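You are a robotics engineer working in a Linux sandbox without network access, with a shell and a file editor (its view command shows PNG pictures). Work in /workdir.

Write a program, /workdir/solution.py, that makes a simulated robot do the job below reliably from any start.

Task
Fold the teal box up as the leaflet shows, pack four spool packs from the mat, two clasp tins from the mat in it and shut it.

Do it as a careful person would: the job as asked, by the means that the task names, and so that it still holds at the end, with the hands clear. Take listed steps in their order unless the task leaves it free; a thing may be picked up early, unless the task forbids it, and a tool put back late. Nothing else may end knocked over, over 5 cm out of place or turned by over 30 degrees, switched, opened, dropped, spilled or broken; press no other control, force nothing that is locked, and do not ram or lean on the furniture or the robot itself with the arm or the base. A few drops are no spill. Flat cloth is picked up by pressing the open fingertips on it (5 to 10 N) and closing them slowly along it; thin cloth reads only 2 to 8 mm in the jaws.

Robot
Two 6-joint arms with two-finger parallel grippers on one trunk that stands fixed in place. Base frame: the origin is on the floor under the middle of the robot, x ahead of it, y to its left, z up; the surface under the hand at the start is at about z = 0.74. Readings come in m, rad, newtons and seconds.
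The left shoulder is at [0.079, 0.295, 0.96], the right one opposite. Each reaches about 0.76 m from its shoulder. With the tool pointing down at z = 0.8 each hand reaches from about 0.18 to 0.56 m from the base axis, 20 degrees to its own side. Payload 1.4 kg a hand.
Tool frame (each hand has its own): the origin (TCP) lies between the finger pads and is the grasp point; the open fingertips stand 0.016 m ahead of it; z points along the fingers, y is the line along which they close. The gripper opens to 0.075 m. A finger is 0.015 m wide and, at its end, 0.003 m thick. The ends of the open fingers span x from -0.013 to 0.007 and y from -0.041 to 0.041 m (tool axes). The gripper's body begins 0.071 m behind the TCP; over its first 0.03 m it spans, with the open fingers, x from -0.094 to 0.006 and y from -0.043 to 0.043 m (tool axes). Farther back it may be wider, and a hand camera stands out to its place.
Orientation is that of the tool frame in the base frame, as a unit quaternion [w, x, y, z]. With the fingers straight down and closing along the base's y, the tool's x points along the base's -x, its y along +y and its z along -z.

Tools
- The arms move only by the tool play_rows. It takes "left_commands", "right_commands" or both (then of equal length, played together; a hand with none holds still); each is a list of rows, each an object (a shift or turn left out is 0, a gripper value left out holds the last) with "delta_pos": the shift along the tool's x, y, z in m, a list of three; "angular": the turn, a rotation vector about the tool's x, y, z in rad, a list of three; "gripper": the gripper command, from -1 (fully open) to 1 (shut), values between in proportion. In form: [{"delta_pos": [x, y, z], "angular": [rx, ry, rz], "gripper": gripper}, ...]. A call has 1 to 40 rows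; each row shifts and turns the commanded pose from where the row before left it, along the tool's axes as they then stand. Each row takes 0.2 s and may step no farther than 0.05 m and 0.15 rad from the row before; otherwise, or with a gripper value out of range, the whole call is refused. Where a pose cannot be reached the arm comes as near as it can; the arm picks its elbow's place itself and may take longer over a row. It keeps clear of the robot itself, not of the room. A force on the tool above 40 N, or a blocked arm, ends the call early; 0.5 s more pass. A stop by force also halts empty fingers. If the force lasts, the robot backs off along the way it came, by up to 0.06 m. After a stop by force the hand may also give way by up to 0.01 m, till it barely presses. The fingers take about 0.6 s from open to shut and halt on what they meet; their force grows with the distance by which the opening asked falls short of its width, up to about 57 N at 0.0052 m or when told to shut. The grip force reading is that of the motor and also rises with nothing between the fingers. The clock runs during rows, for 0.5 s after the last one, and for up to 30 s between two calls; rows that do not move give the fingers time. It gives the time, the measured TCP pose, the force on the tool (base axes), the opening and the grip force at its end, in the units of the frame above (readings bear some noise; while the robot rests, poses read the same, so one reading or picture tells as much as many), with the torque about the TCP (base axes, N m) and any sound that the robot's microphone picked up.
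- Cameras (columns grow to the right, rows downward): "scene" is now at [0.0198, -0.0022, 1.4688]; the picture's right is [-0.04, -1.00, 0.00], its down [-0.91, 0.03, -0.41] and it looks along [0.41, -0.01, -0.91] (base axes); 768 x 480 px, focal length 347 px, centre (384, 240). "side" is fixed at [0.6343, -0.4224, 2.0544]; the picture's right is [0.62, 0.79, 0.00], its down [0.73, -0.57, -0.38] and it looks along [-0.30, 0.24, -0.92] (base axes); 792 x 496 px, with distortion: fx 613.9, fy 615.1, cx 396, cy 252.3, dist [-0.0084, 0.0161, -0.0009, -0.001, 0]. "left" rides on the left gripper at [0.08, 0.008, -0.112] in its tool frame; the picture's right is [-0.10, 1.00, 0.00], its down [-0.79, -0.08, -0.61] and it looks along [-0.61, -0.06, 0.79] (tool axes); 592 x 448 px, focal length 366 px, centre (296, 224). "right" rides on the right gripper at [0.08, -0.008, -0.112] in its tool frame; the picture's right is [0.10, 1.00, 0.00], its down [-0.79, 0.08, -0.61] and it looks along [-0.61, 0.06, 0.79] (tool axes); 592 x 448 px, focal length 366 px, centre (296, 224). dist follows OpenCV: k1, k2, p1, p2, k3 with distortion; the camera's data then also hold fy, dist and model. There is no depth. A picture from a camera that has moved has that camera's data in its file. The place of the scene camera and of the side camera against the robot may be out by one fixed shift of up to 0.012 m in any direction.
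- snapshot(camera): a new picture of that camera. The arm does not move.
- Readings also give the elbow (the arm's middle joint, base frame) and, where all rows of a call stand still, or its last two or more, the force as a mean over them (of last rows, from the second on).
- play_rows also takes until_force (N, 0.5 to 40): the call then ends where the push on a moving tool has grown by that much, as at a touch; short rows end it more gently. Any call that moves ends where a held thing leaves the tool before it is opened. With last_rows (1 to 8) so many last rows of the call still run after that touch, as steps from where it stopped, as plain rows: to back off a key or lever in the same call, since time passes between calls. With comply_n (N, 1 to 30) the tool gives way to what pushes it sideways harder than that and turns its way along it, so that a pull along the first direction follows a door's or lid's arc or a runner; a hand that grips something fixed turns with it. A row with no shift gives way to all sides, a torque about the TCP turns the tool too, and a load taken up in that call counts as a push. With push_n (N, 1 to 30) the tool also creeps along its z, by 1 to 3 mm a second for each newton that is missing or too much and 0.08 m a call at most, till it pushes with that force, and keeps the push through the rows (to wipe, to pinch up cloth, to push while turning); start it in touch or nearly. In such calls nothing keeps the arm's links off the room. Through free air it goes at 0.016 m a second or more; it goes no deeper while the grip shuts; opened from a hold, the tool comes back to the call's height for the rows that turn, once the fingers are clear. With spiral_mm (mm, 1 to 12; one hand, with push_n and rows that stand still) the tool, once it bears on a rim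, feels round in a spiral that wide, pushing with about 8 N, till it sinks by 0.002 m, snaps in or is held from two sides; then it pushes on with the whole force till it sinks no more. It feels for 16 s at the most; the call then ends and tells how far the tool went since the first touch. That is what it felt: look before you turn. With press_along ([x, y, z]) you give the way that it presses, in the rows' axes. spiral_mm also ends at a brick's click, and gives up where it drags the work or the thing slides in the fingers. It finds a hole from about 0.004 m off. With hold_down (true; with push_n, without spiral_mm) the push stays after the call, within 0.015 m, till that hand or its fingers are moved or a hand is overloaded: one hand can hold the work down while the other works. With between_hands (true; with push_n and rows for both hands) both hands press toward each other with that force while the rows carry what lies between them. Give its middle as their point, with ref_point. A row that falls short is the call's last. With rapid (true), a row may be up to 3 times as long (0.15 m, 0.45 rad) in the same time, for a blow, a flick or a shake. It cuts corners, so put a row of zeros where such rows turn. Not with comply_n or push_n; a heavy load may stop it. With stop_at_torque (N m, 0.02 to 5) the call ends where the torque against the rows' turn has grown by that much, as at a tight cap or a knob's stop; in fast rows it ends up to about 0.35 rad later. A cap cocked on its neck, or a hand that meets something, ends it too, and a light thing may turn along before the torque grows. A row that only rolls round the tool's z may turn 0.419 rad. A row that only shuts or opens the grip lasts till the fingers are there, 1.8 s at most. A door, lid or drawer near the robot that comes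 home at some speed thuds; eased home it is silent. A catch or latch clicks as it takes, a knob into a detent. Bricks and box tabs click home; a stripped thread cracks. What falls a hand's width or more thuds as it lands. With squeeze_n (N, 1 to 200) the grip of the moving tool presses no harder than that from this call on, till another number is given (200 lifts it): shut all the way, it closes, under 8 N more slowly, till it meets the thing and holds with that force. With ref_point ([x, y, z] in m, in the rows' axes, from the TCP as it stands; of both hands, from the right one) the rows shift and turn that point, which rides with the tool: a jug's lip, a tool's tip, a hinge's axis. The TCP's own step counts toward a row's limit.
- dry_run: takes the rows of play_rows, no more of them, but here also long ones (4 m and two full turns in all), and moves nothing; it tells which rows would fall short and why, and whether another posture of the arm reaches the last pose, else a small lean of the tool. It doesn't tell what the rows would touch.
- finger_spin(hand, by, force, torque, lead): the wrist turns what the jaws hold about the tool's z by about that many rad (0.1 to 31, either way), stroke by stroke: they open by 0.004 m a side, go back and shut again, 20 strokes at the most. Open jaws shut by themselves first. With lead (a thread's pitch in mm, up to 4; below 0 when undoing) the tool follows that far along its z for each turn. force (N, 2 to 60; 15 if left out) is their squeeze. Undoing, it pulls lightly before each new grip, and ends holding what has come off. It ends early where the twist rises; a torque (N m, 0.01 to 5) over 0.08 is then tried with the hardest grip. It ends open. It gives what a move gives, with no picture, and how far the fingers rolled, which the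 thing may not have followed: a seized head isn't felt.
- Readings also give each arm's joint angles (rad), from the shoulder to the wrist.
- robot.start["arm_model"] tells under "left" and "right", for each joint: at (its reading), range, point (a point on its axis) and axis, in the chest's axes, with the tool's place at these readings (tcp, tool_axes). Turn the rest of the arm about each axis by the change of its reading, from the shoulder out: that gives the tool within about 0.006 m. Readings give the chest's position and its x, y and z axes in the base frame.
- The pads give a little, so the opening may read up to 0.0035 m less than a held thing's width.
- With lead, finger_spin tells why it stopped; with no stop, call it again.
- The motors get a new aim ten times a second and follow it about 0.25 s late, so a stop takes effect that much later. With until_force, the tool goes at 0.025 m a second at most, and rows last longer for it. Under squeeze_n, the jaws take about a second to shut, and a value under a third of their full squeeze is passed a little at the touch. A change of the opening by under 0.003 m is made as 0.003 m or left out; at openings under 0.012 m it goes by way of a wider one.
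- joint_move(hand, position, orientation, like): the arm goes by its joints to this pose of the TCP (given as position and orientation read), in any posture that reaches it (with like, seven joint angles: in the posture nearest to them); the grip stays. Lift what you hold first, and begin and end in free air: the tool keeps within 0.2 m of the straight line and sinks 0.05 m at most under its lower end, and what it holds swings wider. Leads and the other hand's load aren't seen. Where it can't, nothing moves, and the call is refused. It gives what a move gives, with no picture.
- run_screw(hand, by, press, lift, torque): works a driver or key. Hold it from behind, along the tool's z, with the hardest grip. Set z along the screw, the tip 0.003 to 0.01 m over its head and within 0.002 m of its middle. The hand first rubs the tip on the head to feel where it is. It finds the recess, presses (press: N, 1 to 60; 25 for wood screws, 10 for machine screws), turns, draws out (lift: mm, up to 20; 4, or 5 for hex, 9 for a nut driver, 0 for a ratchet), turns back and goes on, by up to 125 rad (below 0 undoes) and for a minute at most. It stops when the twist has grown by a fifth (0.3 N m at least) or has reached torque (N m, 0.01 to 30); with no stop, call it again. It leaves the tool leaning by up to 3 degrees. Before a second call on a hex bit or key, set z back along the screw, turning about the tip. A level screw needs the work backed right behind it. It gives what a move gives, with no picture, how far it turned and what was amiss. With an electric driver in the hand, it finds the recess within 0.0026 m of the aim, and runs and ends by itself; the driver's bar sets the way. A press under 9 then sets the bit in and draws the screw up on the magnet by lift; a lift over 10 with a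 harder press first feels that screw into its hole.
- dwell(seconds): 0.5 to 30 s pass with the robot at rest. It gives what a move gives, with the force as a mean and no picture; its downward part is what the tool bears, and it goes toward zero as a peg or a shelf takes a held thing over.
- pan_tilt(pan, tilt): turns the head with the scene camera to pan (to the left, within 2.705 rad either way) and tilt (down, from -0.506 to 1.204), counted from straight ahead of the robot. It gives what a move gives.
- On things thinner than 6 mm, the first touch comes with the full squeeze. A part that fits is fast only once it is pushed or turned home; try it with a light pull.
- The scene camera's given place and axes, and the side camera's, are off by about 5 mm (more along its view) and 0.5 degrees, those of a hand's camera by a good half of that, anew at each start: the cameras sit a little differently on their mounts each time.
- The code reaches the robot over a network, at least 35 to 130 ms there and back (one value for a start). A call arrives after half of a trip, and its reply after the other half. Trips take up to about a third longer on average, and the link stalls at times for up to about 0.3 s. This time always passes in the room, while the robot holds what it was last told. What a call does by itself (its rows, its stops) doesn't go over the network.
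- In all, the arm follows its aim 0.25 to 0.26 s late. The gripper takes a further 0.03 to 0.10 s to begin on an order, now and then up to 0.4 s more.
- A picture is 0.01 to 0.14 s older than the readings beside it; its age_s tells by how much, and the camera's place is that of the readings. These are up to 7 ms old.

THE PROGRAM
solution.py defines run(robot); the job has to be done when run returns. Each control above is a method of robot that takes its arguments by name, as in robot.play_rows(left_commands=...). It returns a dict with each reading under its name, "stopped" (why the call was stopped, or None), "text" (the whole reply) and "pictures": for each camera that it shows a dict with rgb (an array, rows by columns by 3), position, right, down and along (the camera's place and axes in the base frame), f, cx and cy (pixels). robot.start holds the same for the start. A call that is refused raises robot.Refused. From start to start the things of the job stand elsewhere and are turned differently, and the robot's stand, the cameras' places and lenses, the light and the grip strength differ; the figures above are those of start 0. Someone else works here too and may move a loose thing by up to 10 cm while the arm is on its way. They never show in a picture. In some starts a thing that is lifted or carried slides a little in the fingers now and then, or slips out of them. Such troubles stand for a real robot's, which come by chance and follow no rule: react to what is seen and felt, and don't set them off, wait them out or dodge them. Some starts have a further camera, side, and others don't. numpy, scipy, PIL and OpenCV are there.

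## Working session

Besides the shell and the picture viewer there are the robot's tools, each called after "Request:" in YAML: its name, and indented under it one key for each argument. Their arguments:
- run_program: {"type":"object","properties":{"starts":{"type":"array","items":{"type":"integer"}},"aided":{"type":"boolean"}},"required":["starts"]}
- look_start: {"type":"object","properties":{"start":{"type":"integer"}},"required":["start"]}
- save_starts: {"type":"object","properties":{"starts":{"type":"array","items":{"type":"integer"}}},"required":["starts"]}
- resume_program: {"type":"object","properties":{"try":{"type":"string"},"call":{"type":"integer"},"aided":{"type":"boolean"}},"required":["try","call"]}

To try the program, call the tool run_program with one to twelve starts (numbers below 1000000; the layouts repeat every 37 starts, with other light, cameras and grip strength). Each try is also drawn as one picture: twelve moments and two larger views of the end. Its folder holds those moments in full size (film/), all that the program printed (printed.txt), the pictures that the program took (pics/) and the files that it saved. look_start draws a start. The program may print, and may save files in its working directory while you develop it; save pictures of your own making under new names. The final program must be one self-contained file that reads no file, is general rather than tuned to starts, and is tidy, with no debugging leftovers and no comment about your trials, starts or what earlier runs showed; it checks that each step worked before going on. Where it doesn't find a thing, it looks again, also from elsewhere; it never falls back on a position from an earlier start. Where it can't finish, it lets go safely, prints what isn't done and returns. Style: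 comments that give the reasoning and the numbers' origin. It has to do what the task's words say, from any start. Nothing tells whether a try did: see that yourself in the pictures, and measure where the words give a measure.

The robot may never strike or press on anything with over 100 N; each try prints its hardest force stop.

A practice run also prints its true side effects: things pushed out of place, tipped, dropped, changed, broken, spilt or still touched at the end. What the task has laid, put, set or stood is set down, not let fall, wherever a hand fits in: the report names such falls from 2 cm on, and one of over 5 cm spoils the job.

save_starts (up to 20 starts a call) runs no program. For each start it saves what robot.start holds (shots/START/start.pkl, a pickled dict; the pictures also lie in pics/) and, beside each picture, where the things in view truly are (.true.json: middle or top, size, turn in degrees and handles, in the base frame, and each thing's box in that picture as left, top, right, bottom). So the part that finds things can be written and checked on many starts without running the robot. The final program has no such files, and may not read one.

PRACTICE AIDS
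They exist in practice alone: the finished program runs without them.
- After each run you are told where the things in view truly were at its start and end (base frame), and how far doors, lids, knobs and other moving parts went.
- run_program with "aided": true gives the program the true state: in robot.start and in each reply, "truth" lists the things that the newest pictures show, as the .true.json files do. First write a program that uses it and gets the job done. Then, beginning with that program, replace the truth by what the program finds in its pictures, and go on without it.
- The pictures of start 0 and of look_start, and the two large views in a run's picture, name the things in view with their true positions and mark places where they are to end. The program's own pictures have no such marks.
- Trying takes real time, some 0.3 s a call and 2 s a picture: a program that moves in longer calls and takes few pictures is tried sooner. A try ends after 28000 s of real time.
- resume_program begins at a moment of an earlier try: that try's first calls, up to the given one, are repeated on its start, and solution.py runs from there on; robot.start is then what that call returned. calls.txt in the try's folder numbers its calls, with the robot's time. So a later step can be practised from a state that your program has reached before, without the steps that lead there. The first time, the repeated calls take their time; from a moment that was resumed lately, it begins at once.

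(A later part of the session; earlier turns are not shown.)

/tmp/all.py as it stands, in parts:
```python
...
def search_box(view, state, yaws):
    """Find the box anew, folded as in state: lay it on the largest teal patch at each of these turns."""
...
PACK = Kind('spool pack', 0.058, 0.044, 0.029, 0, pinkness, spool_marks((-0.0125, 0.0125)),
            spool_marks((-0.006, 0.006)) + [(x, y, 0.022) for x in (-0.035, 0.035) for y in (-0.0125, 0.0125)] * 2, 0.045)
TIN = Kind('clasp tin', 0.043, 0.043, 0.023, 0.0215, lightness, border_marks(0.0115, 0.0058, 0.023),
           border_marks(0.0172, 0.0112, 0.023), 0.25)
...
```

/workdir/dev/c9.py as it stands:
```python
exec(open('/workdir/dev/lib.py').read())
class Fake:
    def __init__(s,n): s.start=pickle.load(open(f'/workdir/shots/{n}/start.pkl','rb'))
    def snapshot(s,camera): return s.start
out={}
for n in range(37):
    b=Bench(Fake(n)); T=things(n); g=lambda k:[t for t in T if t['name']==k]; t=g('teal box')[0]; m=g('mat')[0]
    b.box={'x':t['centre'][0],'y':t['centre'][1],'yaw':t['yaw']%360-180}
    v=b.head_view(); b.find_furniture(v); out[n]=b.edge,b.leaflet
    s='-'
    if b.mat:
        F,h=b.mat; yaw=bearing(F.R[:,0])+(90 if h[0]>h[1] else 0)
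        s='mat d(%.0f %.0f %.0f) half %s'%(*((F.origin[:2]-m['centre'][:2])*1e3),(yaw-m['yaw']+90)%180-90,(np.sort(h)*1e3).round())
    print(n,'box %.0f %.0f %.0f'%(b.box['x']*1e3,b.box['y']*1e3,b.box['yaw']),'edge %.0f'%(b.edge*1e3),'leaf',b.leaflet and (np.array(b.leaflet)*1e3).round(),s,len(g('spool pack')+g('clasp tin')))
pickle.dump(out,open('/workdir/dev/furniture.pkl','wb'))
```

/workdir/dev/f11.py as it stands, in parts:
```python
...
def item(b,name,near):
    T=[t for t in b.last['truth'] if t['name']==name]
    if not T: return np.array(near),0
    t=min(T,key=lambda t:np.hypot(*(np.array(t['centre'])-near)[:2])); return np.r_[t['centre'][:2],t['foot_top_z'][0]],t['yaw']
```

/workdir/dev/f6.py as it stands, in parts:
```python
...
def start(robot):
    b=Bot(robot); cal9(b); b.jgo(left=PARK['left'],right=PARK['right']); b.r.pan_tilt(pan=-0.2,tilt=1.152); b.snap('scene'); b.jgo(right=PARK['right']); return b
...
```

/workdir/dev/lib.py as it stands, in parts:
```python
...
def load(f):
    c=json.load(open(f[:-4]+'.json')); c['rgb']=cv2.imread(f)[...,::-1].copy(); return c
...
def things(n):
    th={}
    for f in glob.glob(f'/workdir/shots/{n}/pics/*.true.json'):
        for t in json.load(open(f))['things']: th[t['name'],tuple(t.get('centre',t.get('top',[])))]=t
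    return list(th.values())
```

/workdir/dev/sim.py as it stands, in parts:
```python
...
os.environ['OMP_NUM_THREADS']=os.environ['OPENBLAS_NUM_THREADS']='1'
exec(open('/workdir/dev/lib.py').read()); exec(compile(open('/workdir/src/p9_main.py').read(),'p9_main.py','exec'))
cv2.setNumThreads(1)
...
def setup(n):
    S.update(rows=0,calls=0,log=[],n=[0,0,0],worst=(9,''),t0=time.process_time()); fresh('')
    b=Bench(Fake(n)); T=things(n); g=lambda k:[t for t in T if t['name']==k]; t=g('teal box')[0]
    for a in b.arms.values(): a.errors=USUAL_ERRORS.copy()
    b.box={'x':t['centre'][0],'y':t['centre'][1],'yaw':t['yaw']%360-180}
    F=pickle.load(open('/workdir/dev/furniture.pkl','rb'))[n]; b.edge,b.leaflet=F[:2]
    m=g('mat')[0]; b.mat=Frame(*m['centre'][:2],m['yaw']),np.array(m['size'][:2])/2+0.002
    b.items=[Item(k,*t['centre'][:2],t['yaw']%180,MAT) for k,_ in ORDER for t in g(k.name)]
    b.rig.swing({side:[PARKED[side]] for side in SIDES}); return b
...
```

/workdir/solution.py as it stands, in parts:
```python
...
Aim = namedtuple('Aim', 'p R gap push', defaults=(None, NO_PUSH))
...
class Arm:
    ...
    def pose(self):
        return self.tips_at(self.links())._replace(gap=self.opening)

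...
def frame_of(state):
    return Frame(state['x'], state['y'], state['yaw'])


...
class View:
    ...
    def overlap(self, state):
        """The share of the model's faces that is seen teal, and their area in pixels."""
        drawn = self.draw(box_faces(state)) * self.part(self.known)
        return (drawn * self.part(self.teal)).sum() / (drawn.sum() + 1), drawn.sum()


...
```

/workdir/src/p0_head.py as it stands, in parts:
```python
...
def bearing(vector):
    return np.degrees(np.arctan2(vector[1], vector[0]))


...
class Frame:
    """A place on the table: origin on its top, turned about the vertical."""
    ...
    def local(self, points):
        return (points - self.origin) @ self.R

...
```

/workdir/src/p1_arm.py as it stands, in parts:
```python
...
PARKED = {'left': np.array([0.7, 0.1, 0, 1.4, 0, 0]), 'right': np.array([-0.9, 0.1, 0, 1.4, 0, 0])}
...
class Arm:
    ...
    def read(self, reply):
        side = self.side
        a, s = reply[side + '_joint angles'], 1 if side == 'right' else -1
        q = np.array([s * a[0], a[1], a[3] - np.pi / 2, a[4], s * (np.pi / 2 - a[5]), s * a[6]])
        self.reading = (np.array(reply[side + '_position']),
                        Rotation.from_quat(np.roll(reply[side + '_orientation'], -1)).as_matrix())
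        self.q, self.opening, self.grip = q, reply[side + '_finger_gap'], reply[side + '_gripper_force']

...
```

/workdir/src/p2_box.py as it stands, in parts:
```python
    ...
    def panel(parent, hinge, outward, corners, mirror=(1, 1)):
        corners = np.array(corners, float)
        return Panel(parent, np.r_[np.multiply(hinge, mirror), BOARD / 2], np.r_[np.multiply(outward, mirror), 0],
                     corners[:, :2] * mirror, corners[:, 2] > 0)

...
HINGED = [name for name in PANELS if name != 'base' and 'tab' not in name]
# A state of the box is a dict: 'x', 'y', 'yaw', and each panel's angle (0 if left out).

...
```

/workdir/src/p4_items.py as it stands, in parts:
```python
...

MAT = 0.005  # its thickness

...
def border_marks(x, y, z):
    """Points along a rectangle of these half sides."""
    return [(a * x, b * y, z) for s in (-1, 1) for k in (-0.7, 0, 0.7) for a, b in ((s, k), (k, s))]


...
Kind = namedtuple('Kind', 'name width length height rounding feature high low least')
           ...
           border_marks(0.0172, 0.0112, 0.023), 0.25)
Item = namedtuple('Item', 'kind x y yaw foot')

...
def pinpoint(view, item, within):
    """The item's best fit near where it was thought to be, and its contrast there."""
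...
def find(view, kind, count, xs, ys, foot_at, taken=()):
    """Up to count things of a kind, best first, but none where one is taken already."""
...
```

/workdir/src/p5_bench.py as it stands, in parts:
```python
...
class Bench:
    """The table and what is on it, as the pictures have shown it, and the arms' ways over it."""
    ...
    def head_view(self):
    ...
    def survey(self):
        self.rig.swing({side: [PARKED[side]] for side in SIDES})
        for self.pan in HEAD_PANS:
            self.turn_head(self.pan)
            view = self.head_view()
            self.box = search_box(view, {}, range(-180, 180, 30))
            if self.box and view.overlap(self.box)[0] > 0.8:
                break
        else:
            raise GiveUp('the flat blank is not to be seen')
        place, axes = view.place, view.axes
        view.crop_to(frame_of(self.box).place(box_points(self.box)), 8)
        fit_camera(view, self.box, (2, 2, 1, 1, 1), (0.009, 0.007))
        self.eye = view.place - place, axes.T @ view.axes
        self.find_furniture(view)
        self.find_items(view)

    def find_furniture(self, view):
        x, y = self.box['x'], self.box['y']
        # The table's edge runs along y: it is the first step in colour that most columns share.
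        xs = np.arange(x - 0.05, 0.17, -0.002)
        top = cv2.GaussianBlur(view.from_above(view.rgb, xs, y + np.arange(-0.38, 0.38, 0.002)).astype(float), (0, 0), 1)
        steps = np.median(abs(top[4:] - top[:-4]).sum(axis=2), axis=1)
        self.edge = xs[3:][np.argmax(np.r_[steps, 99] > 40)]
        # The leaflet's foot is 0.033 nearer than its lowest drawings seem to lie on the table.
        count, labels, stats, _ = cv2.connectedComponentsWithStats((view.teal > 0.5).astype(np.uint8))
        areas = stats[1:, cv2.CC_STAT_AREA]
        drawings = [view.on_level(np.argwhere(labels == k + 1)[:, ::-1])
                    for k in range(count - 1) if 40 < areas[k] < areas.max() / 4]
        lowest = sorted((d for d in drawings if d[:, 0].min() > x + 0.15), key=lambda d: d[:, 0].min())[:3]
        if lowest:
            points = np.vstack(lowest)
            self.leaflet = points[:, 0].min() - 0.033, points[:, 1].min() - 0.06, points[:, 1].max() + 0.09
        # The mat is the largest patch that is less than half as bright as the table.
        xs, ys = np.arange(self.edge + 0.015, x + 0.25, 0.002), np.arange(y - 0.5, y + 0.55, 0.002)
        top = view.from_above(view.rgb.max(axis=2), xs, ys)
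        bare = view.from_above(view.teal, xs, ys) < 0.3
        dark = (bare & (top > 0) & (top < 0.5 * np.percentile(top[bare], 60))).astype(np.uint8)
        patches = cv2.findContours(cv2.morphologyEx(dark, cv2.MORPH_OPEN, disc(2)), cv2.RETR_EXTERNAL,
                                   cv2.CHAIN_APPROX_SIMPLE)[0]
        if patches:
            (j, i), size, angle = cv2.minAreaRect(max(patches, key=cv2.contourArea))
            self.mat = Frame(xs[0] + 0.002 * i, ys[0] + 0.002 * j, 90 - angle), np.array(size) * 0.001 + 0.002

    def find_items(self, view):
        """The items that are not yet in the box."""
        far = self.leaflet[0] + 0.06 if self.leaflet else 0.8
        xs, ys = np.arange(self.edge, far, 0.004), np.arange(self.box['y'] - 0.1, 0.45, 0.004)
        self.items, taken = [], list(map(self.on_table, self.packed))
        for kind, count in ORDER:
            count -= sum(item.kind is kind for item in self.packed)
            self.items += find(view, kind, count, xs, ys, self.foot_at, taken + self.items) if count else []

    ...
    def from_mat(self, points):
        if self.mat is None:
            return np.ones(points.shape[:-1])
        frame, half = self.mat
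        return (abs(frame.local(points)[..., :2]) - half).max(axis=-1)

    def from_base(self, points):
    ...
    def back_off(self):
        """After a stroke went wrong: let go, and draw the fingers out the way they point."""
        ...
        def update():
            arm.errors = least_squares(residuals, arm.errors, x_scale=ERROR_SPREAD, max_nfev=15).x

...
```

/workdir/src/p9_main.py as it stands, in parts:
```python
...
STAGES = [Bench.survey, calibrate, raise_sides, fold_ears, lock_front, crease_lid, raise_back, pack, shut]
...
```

```bash
cd /workdir; cat >> dev/lib.py <<'E'
def true_mat(T):
    m=[t for t in T if t['name']=='mat']
    if m: return m[0]
    P=np.array([t['centre'][:2] for t in T if t['name'] in('spool pack','clasp tin')]); d=np.linalg.svd(P-P.mean(0))[2][0]
    return {'centre':list(P.mean(0)),'yaw':bearing(d)+90,'size':[0.176,0.27]}
E
sed -i "s/m=g('mat')\[0\]/m=true_mat(T)/" dev/c9.py dev/sim.py; python3 dev/c9.py
```

```text
0 box 339 -163 -22 edge 185 leaf [ 554. -412.  126.] mat d(-13 6 0) half [ 89. 144.] 6
1 box 434 -230 1 edge 280 leaf [ 652. -464.   76.] mat d(89 -353 -7) half [121. 144.] 6
2 box 476 -126 10 edge 278 leaf [ 661. -447.  141.] mat d(34 54 10) half [163. 186.] 6
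3 box 349 -203 14 edge 199 leaf [ 561. -409.   97.] mat d(-137 -790 -42) half [ 86. 166.] 6
4 box 399 -215 10 edge 235 leaf [ 596. -512.  -67.] mat d(-17 -754 -43) half [ 81. 236.] 6
5 box 398 -197 24 edge 238 leaf [ 613. -408.  123.] mat d(8 -789 -27) half [ 90. 181.] 6
6 box 430 -85 -23 edge 218 leaf [888.  23. 273.] mat d(65 55 -1) half [136. 219.] 6
7 box 479 -304 -6 edge 281 leaf [ 652. -569.  -35.] mat d(25 -767 -32) half [115. 241.] 6
8 box 472 -91 -12 edge 328 leaf [ 720. -229.  217.] mat d(25 -306 7) half [109. 203.] 6
9 box 397 -143 7 edge 233 leaf [ 809. -419.  128.] mat d(0 -266 7) half [107. 202.] 6
10 box 405 -212 7 edge 231 leaf [ 607. -286.   96.] mat d(33 -768 -57) half [133. 228.] 6
11 box 385 -275 -2 edge 241 leaf [ 552. -463.   13.] mat d(62 -731 -38) half [ 67. 183.] 6
12 box 422 -184 -21 edge 192 leaf [ 683. -204.   61.] mat d(-84 -772 -46) half [ 97. 189.] 6
13 box 489 -252 -21 edge 313 leaf [ 862. -575.   16.] mat d(3 -216 13) half [124. 208.] 6
14 box 458 -199 -6 edge 282 leaf [ 952. -140.  124.] mat d(23 -194 12) half [118. 220.] 6
15 box 406 -151 1 edge 228 leaf [ 568. -373.  143.] mat d(-13 -779 -21) half [ 81. 192.] 6
16 box 532 -230 -25 edge 322 leaf [ 724. -237.   79.] mat d(72 -329 1) half [101. 201.] 6
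17 box 483 -115 -13 edge 333 leaf [ 725. -263.  190.] mat d(36 68 1) half [159. 175.] 6
18 box 496 -102 -17 edge 330 leaf [ 728. -200.  114.] mat d(45 -381 13) half [109. 178.] 6
19 box 486 -226 -3 edge 280 leaf [ 644. -327.   56.] mat d(47 -380 -12) half [125. 203.] 6
20 box 482 -147 17 edge 330 leaf [ 710. -186.  139.] mat d(38 36 -10) half [156. 177.] 6
21 box 433 -264 -9 edge 237 leaf [ 623. -541.   -5.] mat d(37 -748 -4) half [101. 177.] 6
22 box 485 -140 3 edge 339 leaf [ 721. -105.  151.] mat d(15 -368 -16) half [109. 196.] 6
23 box 429 -212 -30 edge 193 leaf [ 654. -472.   50.] mat d(63 90 90) half [161. 185.] 6
24 box 329 -153 15 edge 191 leaf [ 535. -428.  100.] mat d(35 62 2) half [162. 172.] 6
25 box 427 -149 -23 edge 219 leaf [ 737. -301.  173.] mat d(-18 -796 -45) half [101. 235.] 6
26 box 488 -292 13 edge 330 leaf [ 722. -282.  -10.] mat d(-2 -279 -12) half [113. 182.] 6
27 box 532 -216 -25 edge 316 leaf [ 711. -137.  113.] mat d(44 -328 9) half [102. 216.] 6
28 box 410 -137 -11 edge 226 leaf [ 726. -408.  162.] mat d(79 -248 8) half [108. 172.] 6
29 box 528 -120 -12 edge 374 leaf [ 743. -414.  121.] mat d(24 -109 -75) half [196. 234.] 6
30 box 466 -220 10 edge 278 leaf [ 635. -465.   68.] mat d(88 -327 9) half [117. 154.] 6
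31 box 335 -193 -26 edge 185 leaf [ 558. -406.  134.] mat d(66 -743 -24) half [114. 189.] 6
32 box 362 -269 -1 edge 192 leaf [ 537. -474.   46.] mat d(-36 -825 -37) half [ 94. 195.] 6
33 box 388 -264 7 edge 232 leaf [ 607. -453.   68.] mat d(43 -331 -7) half [109. 137.] 6
34 box 506 -214 -20 edge 334 leaf [ 770. -448.  149.] mat d(36 -270 -3) half [125. 205.] 6
35 box 442 -265 -25 edge 188 leaf [ 646. -393.  -11.] mat d(122 -415 6) half [121. 161.] 6
36 box 367 -198 5 edge 199 leaf [ 570. -408.  141.] mat d(52 6 0) half [ 91. 196.] 6
```

```bash
cd /workdir; python3 - <<'E'
def sub(f,a,b):
    s=open(f).read(); assert s.count(a)==1,(f,a); open(f,'w').write(s.replace(a,b))
f='/workdir/src/p5_bench.py'
s=open(f).read(); i=s.index("        # The mat is the largest patch"); j=s.index("    def find_items")
s=s[:i]+'''        xs, ys = np.arange(self.edge + 0.05, x + 0.25, 0.004), np.arange(y - 0.5, y + 0.55, 0.004)
        self.mat = next(iter(find(view, PLACE_MAT, 1, xs, ys, lambda *_: 0)), None)

'''+s[j:]
open(f,'w').write(s)
sub(f,"""        frame, half = self.mat
        return (abs(frame.local(points)[..., :2]) - half).max(axis=-1)
""","""        return (abs(Frame(*self.mat[1:4]).local(points)[..., :2]) - MAT_HALF).max(axis=-1)
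""")
f='/workdir/src/p4_items.py'
sub(f,"MAT = 0.005  # its thickness","MAT, MAT_HALF = 0.005, np.array([0.088, 0.135])  # its thickness and half sides")
sub(f,"Item = namedtuple(","PLACE_MAT = Kind('mat', *MAT_HALF * 2, MAT, 0, lightness, border_marks(*MAT_HALF + 0.004, 0) * 2,\n                 border_marks(*MAT_HALF - 0.004, MAT) * 2, 0.1)\nItem = namedtuple(")
sub(f,", 0) * 2,\n",", 0),\n"); sub(f,"MAT) * 2, 0.1)","MAT), 0.1)")
E
cat > dev/c9.py <<'E'
exec(open('/workdir/dev/lib.py').read())
class Fake:
    def __init__(s,n): s.start=pickle.load(open(f'/workdir/shots/{n}/start.pkl','rb'))
    def snapshot(s,camera): return s.start
out={}
def test(n,parked):
    b=Bench(Fake(n)); T=things(n); g=lambda k:[t for t in T if t['name']==k]; t=g('teal box')[0]; m=true_mat(T)
    b.box={'x':t['centre'][0],'y':t['centre'][1],'yaw':t['yaw']%360-180}
    if parked:
        b.picture=lambda c:load(sorted(glob.glob(f'/workdir/runs/097_start{n}/pics/*scene.png'))[1])
        for s,a in b.arms.items(): a.q=a.q_sent=PARKED[s]
    v=b.head_view(); t0=time.time(); b.find_furniture(v)
    if b.leaflet[0]>b.box['x']+0.27 and not parked: b.leaflet=(b.box['x']+0.21,)+b.leaflet[1:]
    out[n]=b.edge,b.leaflet
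    s='-'
    if b.mat: s='mat d(%.0f %.0f %.0f) %.2f'%(*((np.array(b.mat[1:3])-m['centre'][:2])*1e3),(b.mat.yaw-m['yaw']+90)%180-90,pinpoint(v,b.mat,0.002)[1])
    if parked: print(n,'edge %.0f'%(b.edge*1e3),'leaf',b.leaflet and (np.array(b.leaflet)*1e3).round(),s,'%.1fs'%(time.time()-t0))
    else: print(n,s,end='; ')
for n in range(37): test(n,0)
print()
for n in(0,7,13,16,23,26,29,9): test(n,1)
pickle.dump(out,open('/workdir/dev/furniture.pkl','wb'))
E
python3 dev/c9.py
```

```text
0 mat d(-25 -807 -25) 0.26; 1 -; 2 mat d(-149 -767 -22) 0.33; 3 mat d(-159 -769 -40) 0.16; 4 mat d(-71 -689 -41) 0.11; 5 mat d(7 -7 0) 0.65; 6 -; 7 -; 8 mat d(-6 -1 1) 0.49; 9 mat d(-1 -7 1) 0.44; 10 mat d(-28 -712 -32) 0.17; 11 -; 12 mat d(-106 -744 -45) 0.28; 13 mat d(-14 5 1) 0.50; 14 mat d(1 15 0) 0.70; 15 mat d(-62 -789 -38) 0.27; 16 mat d(-8 6 0) 0.70; 17 mat d(2 -3 0) 0.29; 18 mat d(1 -8 0) 0.49; 19 mat d(-6 -5 -1) 0.78; 20 mat d(-144 -851 -55) 0.11; 21 mat d(8 -9 -0) 0.71; 22 mat d(5 1 1) 0.46; 23 mat d(10 8 0) 0.57; 24 mat d(-4 -8 0) 0.56; 25 mat d(-91 -736 -38) 0.12; 26 -; 27 -; 28 mat d(-8 -4 -0) 0.83; 29 mat d(4 7 -0) 0.40; 30 mat d(-150 -741 -38) 0.29; 31 mat d(47 -702 -25) 0.22; 32 mat d(-5 -8 0) 0.62; 33 mat d(-160 -799 -50) 0.20; 34 mat d(7 -11 1) 0.69; 35 mat d(6 -3 1) 0.66; 36 mat d(11 8 0) 0.58; 
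0 edge 183 leaf [ 551. -419.  109.] - 0.3s
7 edge 279 leaf [ 643. -574.  -39.] - 0.4s
13 edge 319 leaf [ 663. -507.   25.] mat d(-17 4 1) 0.67 0.3s
16 edge 320 leaf [ 696. -456.   71.] mat d(-9 7 0) 0.84 0.4s
23 edge 285 leaf [ 655. -486.   50.] - 0.3s
26 edge 330 leaf [ 704. -543.   -9.] mat d(-101 -273 37) 0.11 0.4s
29 edge 382 leaf [ 741. -417.  128.] mat d(7 6 -0) 0.33 0.4s
9 edge 233 leaf [ 618. -364.  171.] mat d(-2 -8 -1) 0.64 0.3s
```

```bash
cd /workdir; python3 - <<'E'
def sub(f,a,b):
    s=open(f).read(); assert s.count(a)==1,(f,a); open(f,'w').write(s.replace(a,b))
f='/workdir/src/p5_bench.py'
s=open(f).read(); i=s.index("        xs, ys = np.arange(self.edge + 0.05, x + 0.25"); j=s.index("    def find_items")
s=s[:i]+'''
    def find_mat(self, view):
        """It lies under the items, whose rows run along it."""
        if len(self.items) > 3:
            places = np.array([item[1:3] for item in self.items])
            along = np.linalg.svd(places - places.mean(axis=0))[2][0]
            mat = Item(DARK_MAT, *places.mean(axis=0), bearing(along) + 90, 0)
            self.mat = pinpoint(view, pinpoint(view, mat, 0.04)[0], 0.012)[0]

'''+s[j:]
open(f,'w').write(s)
sub(f,"""        self.find_items(view)

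    def find_furniture""","""        self.find_items(view)
        self.find_mat(view)

    def find_furniture""")
sub(f,"""        if self.mat is None:
            return np.ones(points.shape[:-1])
""","""        if self.mat is None:
            return np.ones(points.shape[:-1])
""")
f='/workdir/src/p4_items.py'
s=open(f).read(); i=s.index("PLACE_MAT ="); j=s.index("Item = namedtuple(")
s=s[:i]+'''DARK_MAT = Kind('mat', *MAT_HALF * 2, MAT, 0, lightness,
                *([mark for off in (0.003, 0.01) for mark in border_marks(*MAT_HALF + s * off, 0)] for s in (1, -1)), 0)
'''+s[j:]
open(f,'w').write(s)
E
cat > dev/c10.py <<'E'
exec(open('/workdir/dev/lib.py').read())
class Fake:
    def __init__(s,n): s.start=pickle.load(open(f'/workdir/shots/{n}/start.pkl','rb'))
ims=[]
for n in(0,7,13,16,23,26,29,9):
    b=Bench(Fake(n)); T=things(n); g=lambda k:[t for t in T if t['name']==k]; t=g('teal box')[0]; m=true_mat(T)
    b.picture=lambda c:load(sorted(glob.glob(f'/workdir/runs/097_start{n}/pics/*scene.png'))[1])
    for s,a in b.arms.items(): a.q=a.q_sent=PARKED[s]
    b.rig.swing=lambda *a:None; b.turn_head=lambda p:None; t0=time.time(); b.survey(); v=b.head_view()
    P=np.array([t['centre'][:2] for t in g('spool pack')+g('clasp tin')])
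    print(n,'box d(%.0f %.0f %.1f)'%((b.box['x']-t['centre'][0])*1e3,(b.box['y']-t['centre'][1])*1e3,(b.box['yaw']-t['yaw'])%360-180),'edge %.0f'%(b.edge*1e3),'leaf',(np.array(b.leaflet)*1e3).round(),'mat d(%.0f %.0f %.0f) %.2f'%(*((np.array(b.mat[1:3])-m['centre'][:2])*1e3),(b.mat.yaw-m['yaw']+90)%180-90,pinpoint(v,b.mat,0.002)[1]),'items',(cdist([i[1:3] for i in b.items],P).min(1)*1e3).round(),'%.1fs'%(time.time()-t0))
E
python3 dev/c10.py
```

```text
0 box d(-9 4 -0.6) edge 182 leaf [ 556. -425.  110.] mat d(-5 10 1) 0.37 items [10. 12. 10.  9.  9. 10.] 2.3s
7 box d(-3 11 -0.5) edge 276 leaf [ 649. -577.  -36.] mat d(-1 16 0) 0.38 items [17. 16. 16. 15. 18. 15.] 2.0s
13 box d(-11 12 0.1) edge 316 leaf [ 673. -514.   30.] mat d(-10 13 1) 0.37 items [15. 16. 16. 15. 18. 16.] 1.9s
16 box d(-12 11 -0.7) edge 318 leaf [ 704. -461.   76.] mat d(-7 15 0) 0.44 items [16. 16. 15. 15. 16. 15.] 2.1s
23 box d(5 6 -0.5) edge 286 leaf [ 658. -490.   50.] mat d(11 8 0) 0.35 items [13. 14. 16. 15. 19. 17.] 2.2s
26 box d(-0 6 0.1) edge 328 leaf [ 711. -546.   -6.] mat d(3 11 1) 0.29 items [12. 11. 13. 12. 14. 13.] 2.1s
29 box d(2 -1 0.1) edge 382 leaf [ 737. -415.  126.] mat d(7 1 -0) 0.44 items [ 7.  9. 11. 10. 10. 11.] 2.0s
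9 box d(2 -7 0.2) edge 233 leaf [ 621. -364.  174.] mat d(1 -2 -1) 0.36 items [4. 5. 5. 4. 5. 3.] 2.3s
```

```bash
cd /workdir; sed -i "s/b.mat=Frame(\*m\['centre'\]\[:2\],m\['yaw'\]),np.array(m\['size'\]\[:2\])\/2+0.002/b.mat=Item(DARK_MAT,*m['centre'][:2],m['yaw'],0)/" dev/sim.py; python3 dev/sim.py 9 2>&1 | tail -20; cat /tmp/w/sim9.txt
```

```text
Traceback (most recent call last):
  File "/workdir/dev/sim.py", line 76, in <module>
    for n in sys.argv[1:]: go(int(n))
                           ~~^^^^^^^^
  File "/workdir/dev/sim.py", line 71, in go
    for st in STAGES[2:]: st(b)
                          ~~^^^
  File "p9_main.py", line 92, in raise_back
  File "p9_main.py", line 30, in keep_at
    def travel(s,side,q,gap=None,states=(),wanted=0.02,f=Bench.travel):
                    ^^^^^^^^^^^^^^^^^^^^^
  File "p9_main.py", line 92, in <lambda>
KeyError: 'back wall'cat: /tmp/w/sim9.txt: No such file or directory
```

```bash
cd /workdir; python3 - <<'E'
import re,glob
for f in glob.glob('/workdir/src/p[3-9]*.py'):
    s=open(f).read(); s2=re.sub(r"(state|bench\.box|before)\.get\(([^()]*?), 0\)",r"\1[\2]",s)
    if s2!=s: open(f,'w').write(s2)
def sub(f,a,b):
    s=open(f).read(); assert s.count(a)==1,(f,a); open(f,'w').write(s.replace(a,b))
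sub('src/p5_bench.py',"search_box(view, {}, range","search_box(view, dict.fromkeys(HINGED, 0), range")
sub('src/p2_box.py',"and each panel's angle (0 if left out).","and the angle of each hinged panel.")
sub('src/p9_main.py',"before[step.name] < 60","before.get(step.name, 90) < 60")
sub('dev/sim.py',"b.box={'x'","b.box={**dict.fromkeys(HINGED,0),'x'")
E
python3 dev/sim.py 9 2>&1 | tail -20; cat /tmp/w/sim9.txt
```

```text
9 ok edge 0.233 steps,slides,relays [24, 10, 2] worst (0.68, 'near back ear') bad 0 rows 5521 cpu 85
   far wall       m=2.75 s=1.15 r-1,0 box(397 -143 7) arms 501 slack 0.14 free 34 plan 0.0s run 0.2s
   far wall       m=2.59 s=1.15 r-1,0 box(397 -143 7) arms 492 slack 0.14 free 36 plan 0.0s run 0.2s
   far wall       m=1.69 s=1.10 r-1,0 box(397 -143 7) arms 483 slack 0.14 free 32 plan 0.0s run 0.3s
   carry          m=2.41 s=1.11 r-1,0 box(448 -140 -0) arms 520 slack 0.14 free 30 plan 4.1s run 0.1s
   near wall      m=2.64 s=1.15 r-1,0 box(448 -140 -0) arms 405 slack 0.14 free 34 plan 0.0s run 0.2s
   near wall      m=2.21 s=1.05 r-1,30 box(448 -140 -0) arms 485 slack 0.14 free 34 plan 0.0s run 0.2s
   carry          m=2.11 s=1.08 r+1,22 box(403 -140 -38) arms 516 slack 0.14 free 26 plan 4.2s run 0.1s
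   near wall      m=2.03 s=1.10 r-1,15 box(403 -140 -38) arms 381 slack 0.14 free 31 plan 0.0s run 0.3s
   far back ear   m=1.72 s=1.09 r+1,0/l+1,0 box(403 -140 -38) arms 48 slack 0.14 free 28 plan 1.1s run 0.4s
   near front ear m=3.93 s=1.08 l-1,10/r+1,0 box(403 -140 -38) arms 126 slack 0.14 free 28 plan 0.8s run 0.4s
   near back ear  m=0.68 s=0.59 l-1,20/r+1,0 box(403 -140 -38) arms 10 slack 0.14 free 27 plan 0.5s run 0.4s
   carry          m=3.69 s=1.15 r+1,0 box(328 -100 -0) arms 418 slack 0.14 free 29 plan 8.6s run 0.1s
   far front ear  m=2.13 s=1.13 l+1,0/r+1,0 box(328 -100 -0) arms 140 slack 0.14 free 28 plan 0.3s run 0.3s
   carry          m=4.46 s=1.15 r+1,0 box(328 -200 -16) arms 423 slack 0.14 free 29 plan 7.4s run 0.2s
   wall top       m=2.74 s=1.15 r-1,20/l-1,0 box(328 -200 -16) arms 56 slack 0.14 free 21 plan 0.1s run 0.4s
   carry          m=3.91 s=1.15 r+1,0 box(403 -240 -16) arms 496 slack 0.14 free 31 plan 7.7s run 0.1s
   front wall     m=2.15 s=1.15 l-1,20/r-1,24 box(403 -240 -16) arms 74 slack 0.14 free 41 plan 0.1s run 0.4s
   carry          m=6.17 s=1.15 r-1,0 box(403 -160 -16) arms 393 slack 0.14 free 31 plan 8.1s run 0.2s
   inner wall     m=2.15 s=1.15 l-1,20/r-1,24 box(403 -160 -16) arms 68 slack 0.14 free 41 plan 0.1s run 0.4s
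   far wing       m=5.16 s=1.15 r-1,0 box(403 -160 -16) arms 564 slack 0.14 free 35 plan 0.0s run 0.2s
   far wing       m=4.51 s=1.15 r-1,0 box(403 -160 -16) arms 564 slack 0.14 free 37 plan 0.0s run 0.2s
   flap           m=3.64 s=1.15 r+1,0 box(403 -160 -16) arms 564 slack 0.14 free 35 plan 0.0s run 0.2s
   flap           m=3.51 s=1.15 r+1,0 box(403 -160 -16) arms 564 slack 0.14 free 37 plan 0.1s run 0.2s
   flap           m=3.59 s=1.15 r+1,0 box(403 -160 -16) arms 564 slack 0.14 free 29 plan 0.0s run 0.2s
   carry          m=6.17 s=1.15 r-1,0 box(433 -180 -8) arms 401 slack 0.14 free 30 plan 8.7s run 0.2s
   far wing       m=2.23 s=1.15 r-1,0 box(433 -180 -8) arms 564 slack 0.14 free 32 plan 0.0s run 0.3s
   near wing      m=0.80 s=0.80 r-1,0 box(433 -180 -8) arms 544 slack 0.14 free 34 plan 0.0s run 0.2s
   near wing      m=1.20 s=1.03 r-1,0 box(433 -180 -8) arms 541 slack 0.14 free 37 plan 0.0s run 0.2s
   carry          m=1.81 s=1.12 r+1,0 box(313 -260 22) arms 488 slack 0.14 free 31 plan 8.2s run 0.2s
   near wing      m=2.01 s=1.05 r+1,30 box(313 -260 22) arms 564 slack 0.14 free 30 plan 0.0s run 0.3s
   carry          m=5.77 s=1.15 r-1,0 box(313 -240 22) arms 520 slack 0.14 free 30 plan 9.0s run 0.1s
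   back wall      m=1.87 s=1.08 r+1,22/l+1,0 box(313 -240 22) arms 69 slack 0.14 free 30 plan 0.2s run 0.4s
   spool pack left lean 0 s=1.15 m=2.19/2.25 (368 173)->(280 -0) relay arms 329 slack 0.16 free 58 plan 0.1s run 0.1s
   spool pack right lean 0 s=1.07 m=2.25/1.46 (280 -0)->(371 -278) arms 326 slack 0.15 free 58 plan 0.1s run 0.2s
   spool pack left lean 0 s=1.15 m=2.19/2.25 (371 267)->(280 -0) relay arms 326 slack 0.17 free 58 plan 0.1s run 0.1s
   spool pack right lean 0 s=1.03 m=2.25/1.19 (280 -0)->(297 -308) arms 326 slack 0.15 free 58 plan 0.1s run 0.2s
   spool pack left lean 47 s=0.77 m=1.89/1.03 (456 171)->(354 -234) arms 252 slack 0.22 free 42 plan 0.2s run 0.2s
   spool pack left lean 47 s=0.73 m=1.89/0.97 (459 265)->(280 -264) arms 183 slack 0.25 free 42 plan 0.1s run 0.2s
   clasp tin left lean 24 s=0.87 m=3.61/0.99 (544 169)->(334 -186) arms 221 slack 0.17 free 51 plan 0.2s run 0.2s
   clasp tin left lean 24 s=0.87 m=6.30/0.99 (547 263)->(260 -216) arms 161 slack 0.18 free 59 plan 0.1s run 0.2s
   carry          m=3.89 s=1.15 r-1,0 box(388 -160 14) arms 503 slack 0.14 free 31 plan 4.8s run 0.2s
   lid            m=2.24 s=1.15 r+1,22/l-1,13 box(388 -160 14) arms 40 slack 0.14 free 38 plan 0.2s run 0.6s
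```

```bash
cd /workdir; cat > dev/w.py <<'E'


# ---- development wrapper (never part of the final program)
import pickle,sys,time,glob,traceback,builtins
np.set_printoptions(precision=3,suppress=True,linewidth=250)
RESUME=None; STOP=None; FIRST=None
LOGF=open('log.txt','a'); G={'n':0,'stage':0,'last':{},'t0':time.time(),'steps':[],'off':None}
def log(*a): builtins.print(*a,file=LOGF,flush=True)
def print(*a): log('PRINT',*a); builtins.print(G['n'],*[str(x)[:110] for x in a])
AB={'far wall':'fW','near wall':'nW','far front ear':'ffe','near front ear':'nfe','far back ear':'fbe','near back ear':'nbe','front wall':'FW','wall top':'wt','inner wall':'iw','back wall':'BW','lid':'lid','flap':'fl','far wing':'fg','near wing':'ng'}
def truth():
    T={t['name'][9:]:t for t in G['last'].get('truth',[]) if t['name'].startswith('teal box')}; s={}
    for k,t in T.items():
        if k=='': s.update(x=t['centre'][0],y=t['centre'][1],yaw=t['yaw']%360-180,tilt=t.get('tilt',0))
        elif 'now' in t: s[k.replace('left side','far wall').replace('right side','near wall').replace('left','far').replace('right','near').replace('lid w','w').replace('lid f','f')]=t['now']
    return s
def show(s):
    if not s: return ''
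    return ('[%.0f %.0f %.0f%s] '%(s['x']*1e3,s['y']*1e3,s['yaw'],' T%d'%s['tilt'] if s.get('tilt') else '') if 'x' in s else '')+' '.join('%s=%.0f'%(a,s[k]) for k,a in AB.items() if abs(s.get(k,0))>1.5)
class Spy:
    def __init__(s,r): s.r=r; s.start=r.start; s.Refused=r.Refused; G['last']=r.start
    def __getattr__(s,k):
        def f(**kw):
            G['n']+=1
            try: r=getattr(s.r,k)(**kw)
            except s.Refused as e: log(G['n'],'REFUSED',k,str(e)[:200]); raise
            G['last']={**G['last'],**r}
            if r.get('stopped') or r.get('heard'): log(G['n'],'   !',r.get('stopped'),r.get('heard'))
            return r
        return f
def wrap(cls,name):
    def deco(g):
        f=getattr(cls,name); setattr(cls,name,lambda *a,**k:g(f,*a,**k))
    return deco
@wrap(Rig,'play')
def _(f,rig,steps,**o):
    fr=sys._getframe(2); names=[]
    while fr and len(names)<2:
        if fr.f_code.co_name not in('<lambda>','_','go','swing','lead'): names.append('%s:%d'%(fr.f_code.co_name,fr.f_lineno))
        fr=fr.f_back
    try: f(rig,steps,**o)
    finally:
        b=G['bench']; out=[]; R=frame_of(b.box).R if b.box else np.eye(3)
        for side in steps:
            a=rig.arms[side]; p=a.pose().p; t=frame_of(b.box).local(p) if b.box else p
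            out.append('%s(%s) e(%s) g%.1f/%.0f F(%s)'%(side[0].upper(),*(' '.join('%.0f'%x for x in v) for v in(t*1e3,(p-a.goal.p)@R*1e3)),a.opening*1e3,a.grip,' '.join('%.0f'%x for x in np.array(G['last'][side+'_wrist_force'])@R)))
        log(G['n'],'%.0fs'%G['last'].get('clock',0),'<'.join(names),*out,show(truth()) if not names[0].startswith('travel') else '')
def save(b):
    d={k:v for k,v in b.__dict__.items() if k not in('robot','rig','arms','items','packed','mat')}
    flat=lambda it:it and (it.kind.name,)+tuple(it[1:])
    arms={s:{k:(tuple(v) if isinstance(v,Aim) else v) for k,v in a.__dict__.items()} for s,a in b.arms.items()}
    pickle.dump((d,arms,b.rig.heard,[list(map(flat,l)) for l in(b.items,b.packed,[b.mat])],G['stage'],G['off']),open('state%d.pkl'%G['n'],'wb'))
def restore(b,file):
    d,arms,b.rig.heard,lists,G['stage'],G['off']=pickle.load(open(file,'rb')); b.__dict__.update(d); K={k.name:k for k in(PACK,TIN,DARK_MAT)}
    b.items,b.packed,(b.mat,)=[[it and Item(K[it[0]],*it[1:]) for it in l] for l in lists]
    for s,a in b.arms.items(): a.__dict__.update(arms[s]); a.goal=Aim(*a.goal)
@wrap(Bench,'look')
def _(f,b,expected=None):
    t0=time.time(); v=f(b,expected); T=truth(); d={}
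    if 'x' in T:
        if G['off'] is None: G['off']={k:b.box[k]-T[k] for k in('x','y','yaw')}
        d={k:b.box[k]-T[k]-G['off'].get(k,0) for k in T if k in b.box}
    log(G['n'],'LOOK',show(b.box),'| err',show(d),'| items',len(b.items),len(b.packed),'ov %.2f'%v.overlap(b.box)[0],'%.0fs/%.0fs'%(time.time()-t0,time.time()-G['t0']))
    if b.packed or G['stage']==7:
        log('   est',[(i.kind.name[0],round(i.x*1e3),round(i.y*1e3),round(i.yaw)) for i in b.items])
        if 'x' in T: log('   true',[(t['name'][0],*(round(float(x)*1e3) for x in frame_of(T).local(np.array([*t['centre'][:2],t['foot_top_z'][0]]))),round((t['yaw']-T['yaw']+90)%180-90),t.get('tilt')) for t in G['last']['truth'] if t['name'] in('spool pack','clasp tin')])
    pickle.dump((b.box,T,G['off']),open('look%d.pkl'%G['n'],'wb')); save(b); return v
@wrap(Bench,'calibrate')
def _(f,b,arm):
    r=f(b,arm); log('CAL',arm.side,r,np.degrees(arm.errors[:6]).round(1),(arm.errors[6:9]*1e3).round(1)); return r
def perform(b,step,choice,wary,f=perform):
    log('STEP',step.name,'m=%.2f s=%.2f'%(choice.margin,choice.score),'/'.join('%s%+d,%d'%(c[0],w.flip,w.lean) for c,w in zip(choice.cast,choice.ways)),show(step.leaves))
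    r=f(b,step,choice,wary); G['steps'].append(AB.get(step.name,step.name[0])+('%.0f'%b.box[step.name] if step.name in b.box else '')); return r
def move_item(b,t,f=move_item):
    log('ITEM',t.start.item.kind.name,t.side,t.lean,'s=%.2f'%t.score,np.array(t.start.item[1:]),t.start.heading,'->',np.array(t.end.item[1:]),t.end.heading); G['steps'].append('i'+t.side[0]); f(b,t)
def run(robot):
    G['bench']=b=Bench(Spy(robot))
    if RESUME:
        key=(round(robot.start['clock'])); 
        for run_,n in RESUME:
            restore(b,glob.glob(f'/workdir/runs/{run_}*/state{n}.pkl')[0]); G['n']=n
    try:
        for G['stage'] in range(G['stage'] if FIRST is None else FIRST,len(STAGES) if STOP is None else STOP):
            log('STAGE',STAGES[G['stage']].__name__); STAGES[G['stage']](b)
        print('DONE')
    except (GiveUp,Setback,robot.Refused) as reason:
        b.back_off(); print(f'Not done: {reason}.')
    except Exception:
        log(traceback.format_exc()); builtins.print(traceback.format_exc()[-400:])
    log('STEPS',*G['steps']); builtins.print(*G['steps'],'|',show(b.box),'%.0fs'%(time.time()-G['t0']))
E
cat > mk.sh <<'E'
#!/bin/bash
# mk.sh ["python line"]: development build; mk.sh final: the program itself
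cd /workdir
if [ "$1" = final ]; then cat src/p[0-9]*.py > solution.py; else { cat src/p[0-9]*.py dev/w.py; echo "$1"; } > solution.py; fi
(cd /tmp && python3 -c "exec(compile(open('/workdir/solution.py').read(),'s','exec'))") && wc -l solution.py
E
./mk.sh "STOP=4"; (nice -n 15 python3 dev/sim.py $(seq 0 36) > /tmp/w/simall.txt 2>&1 &)
```

```text
2222 solution.py
```

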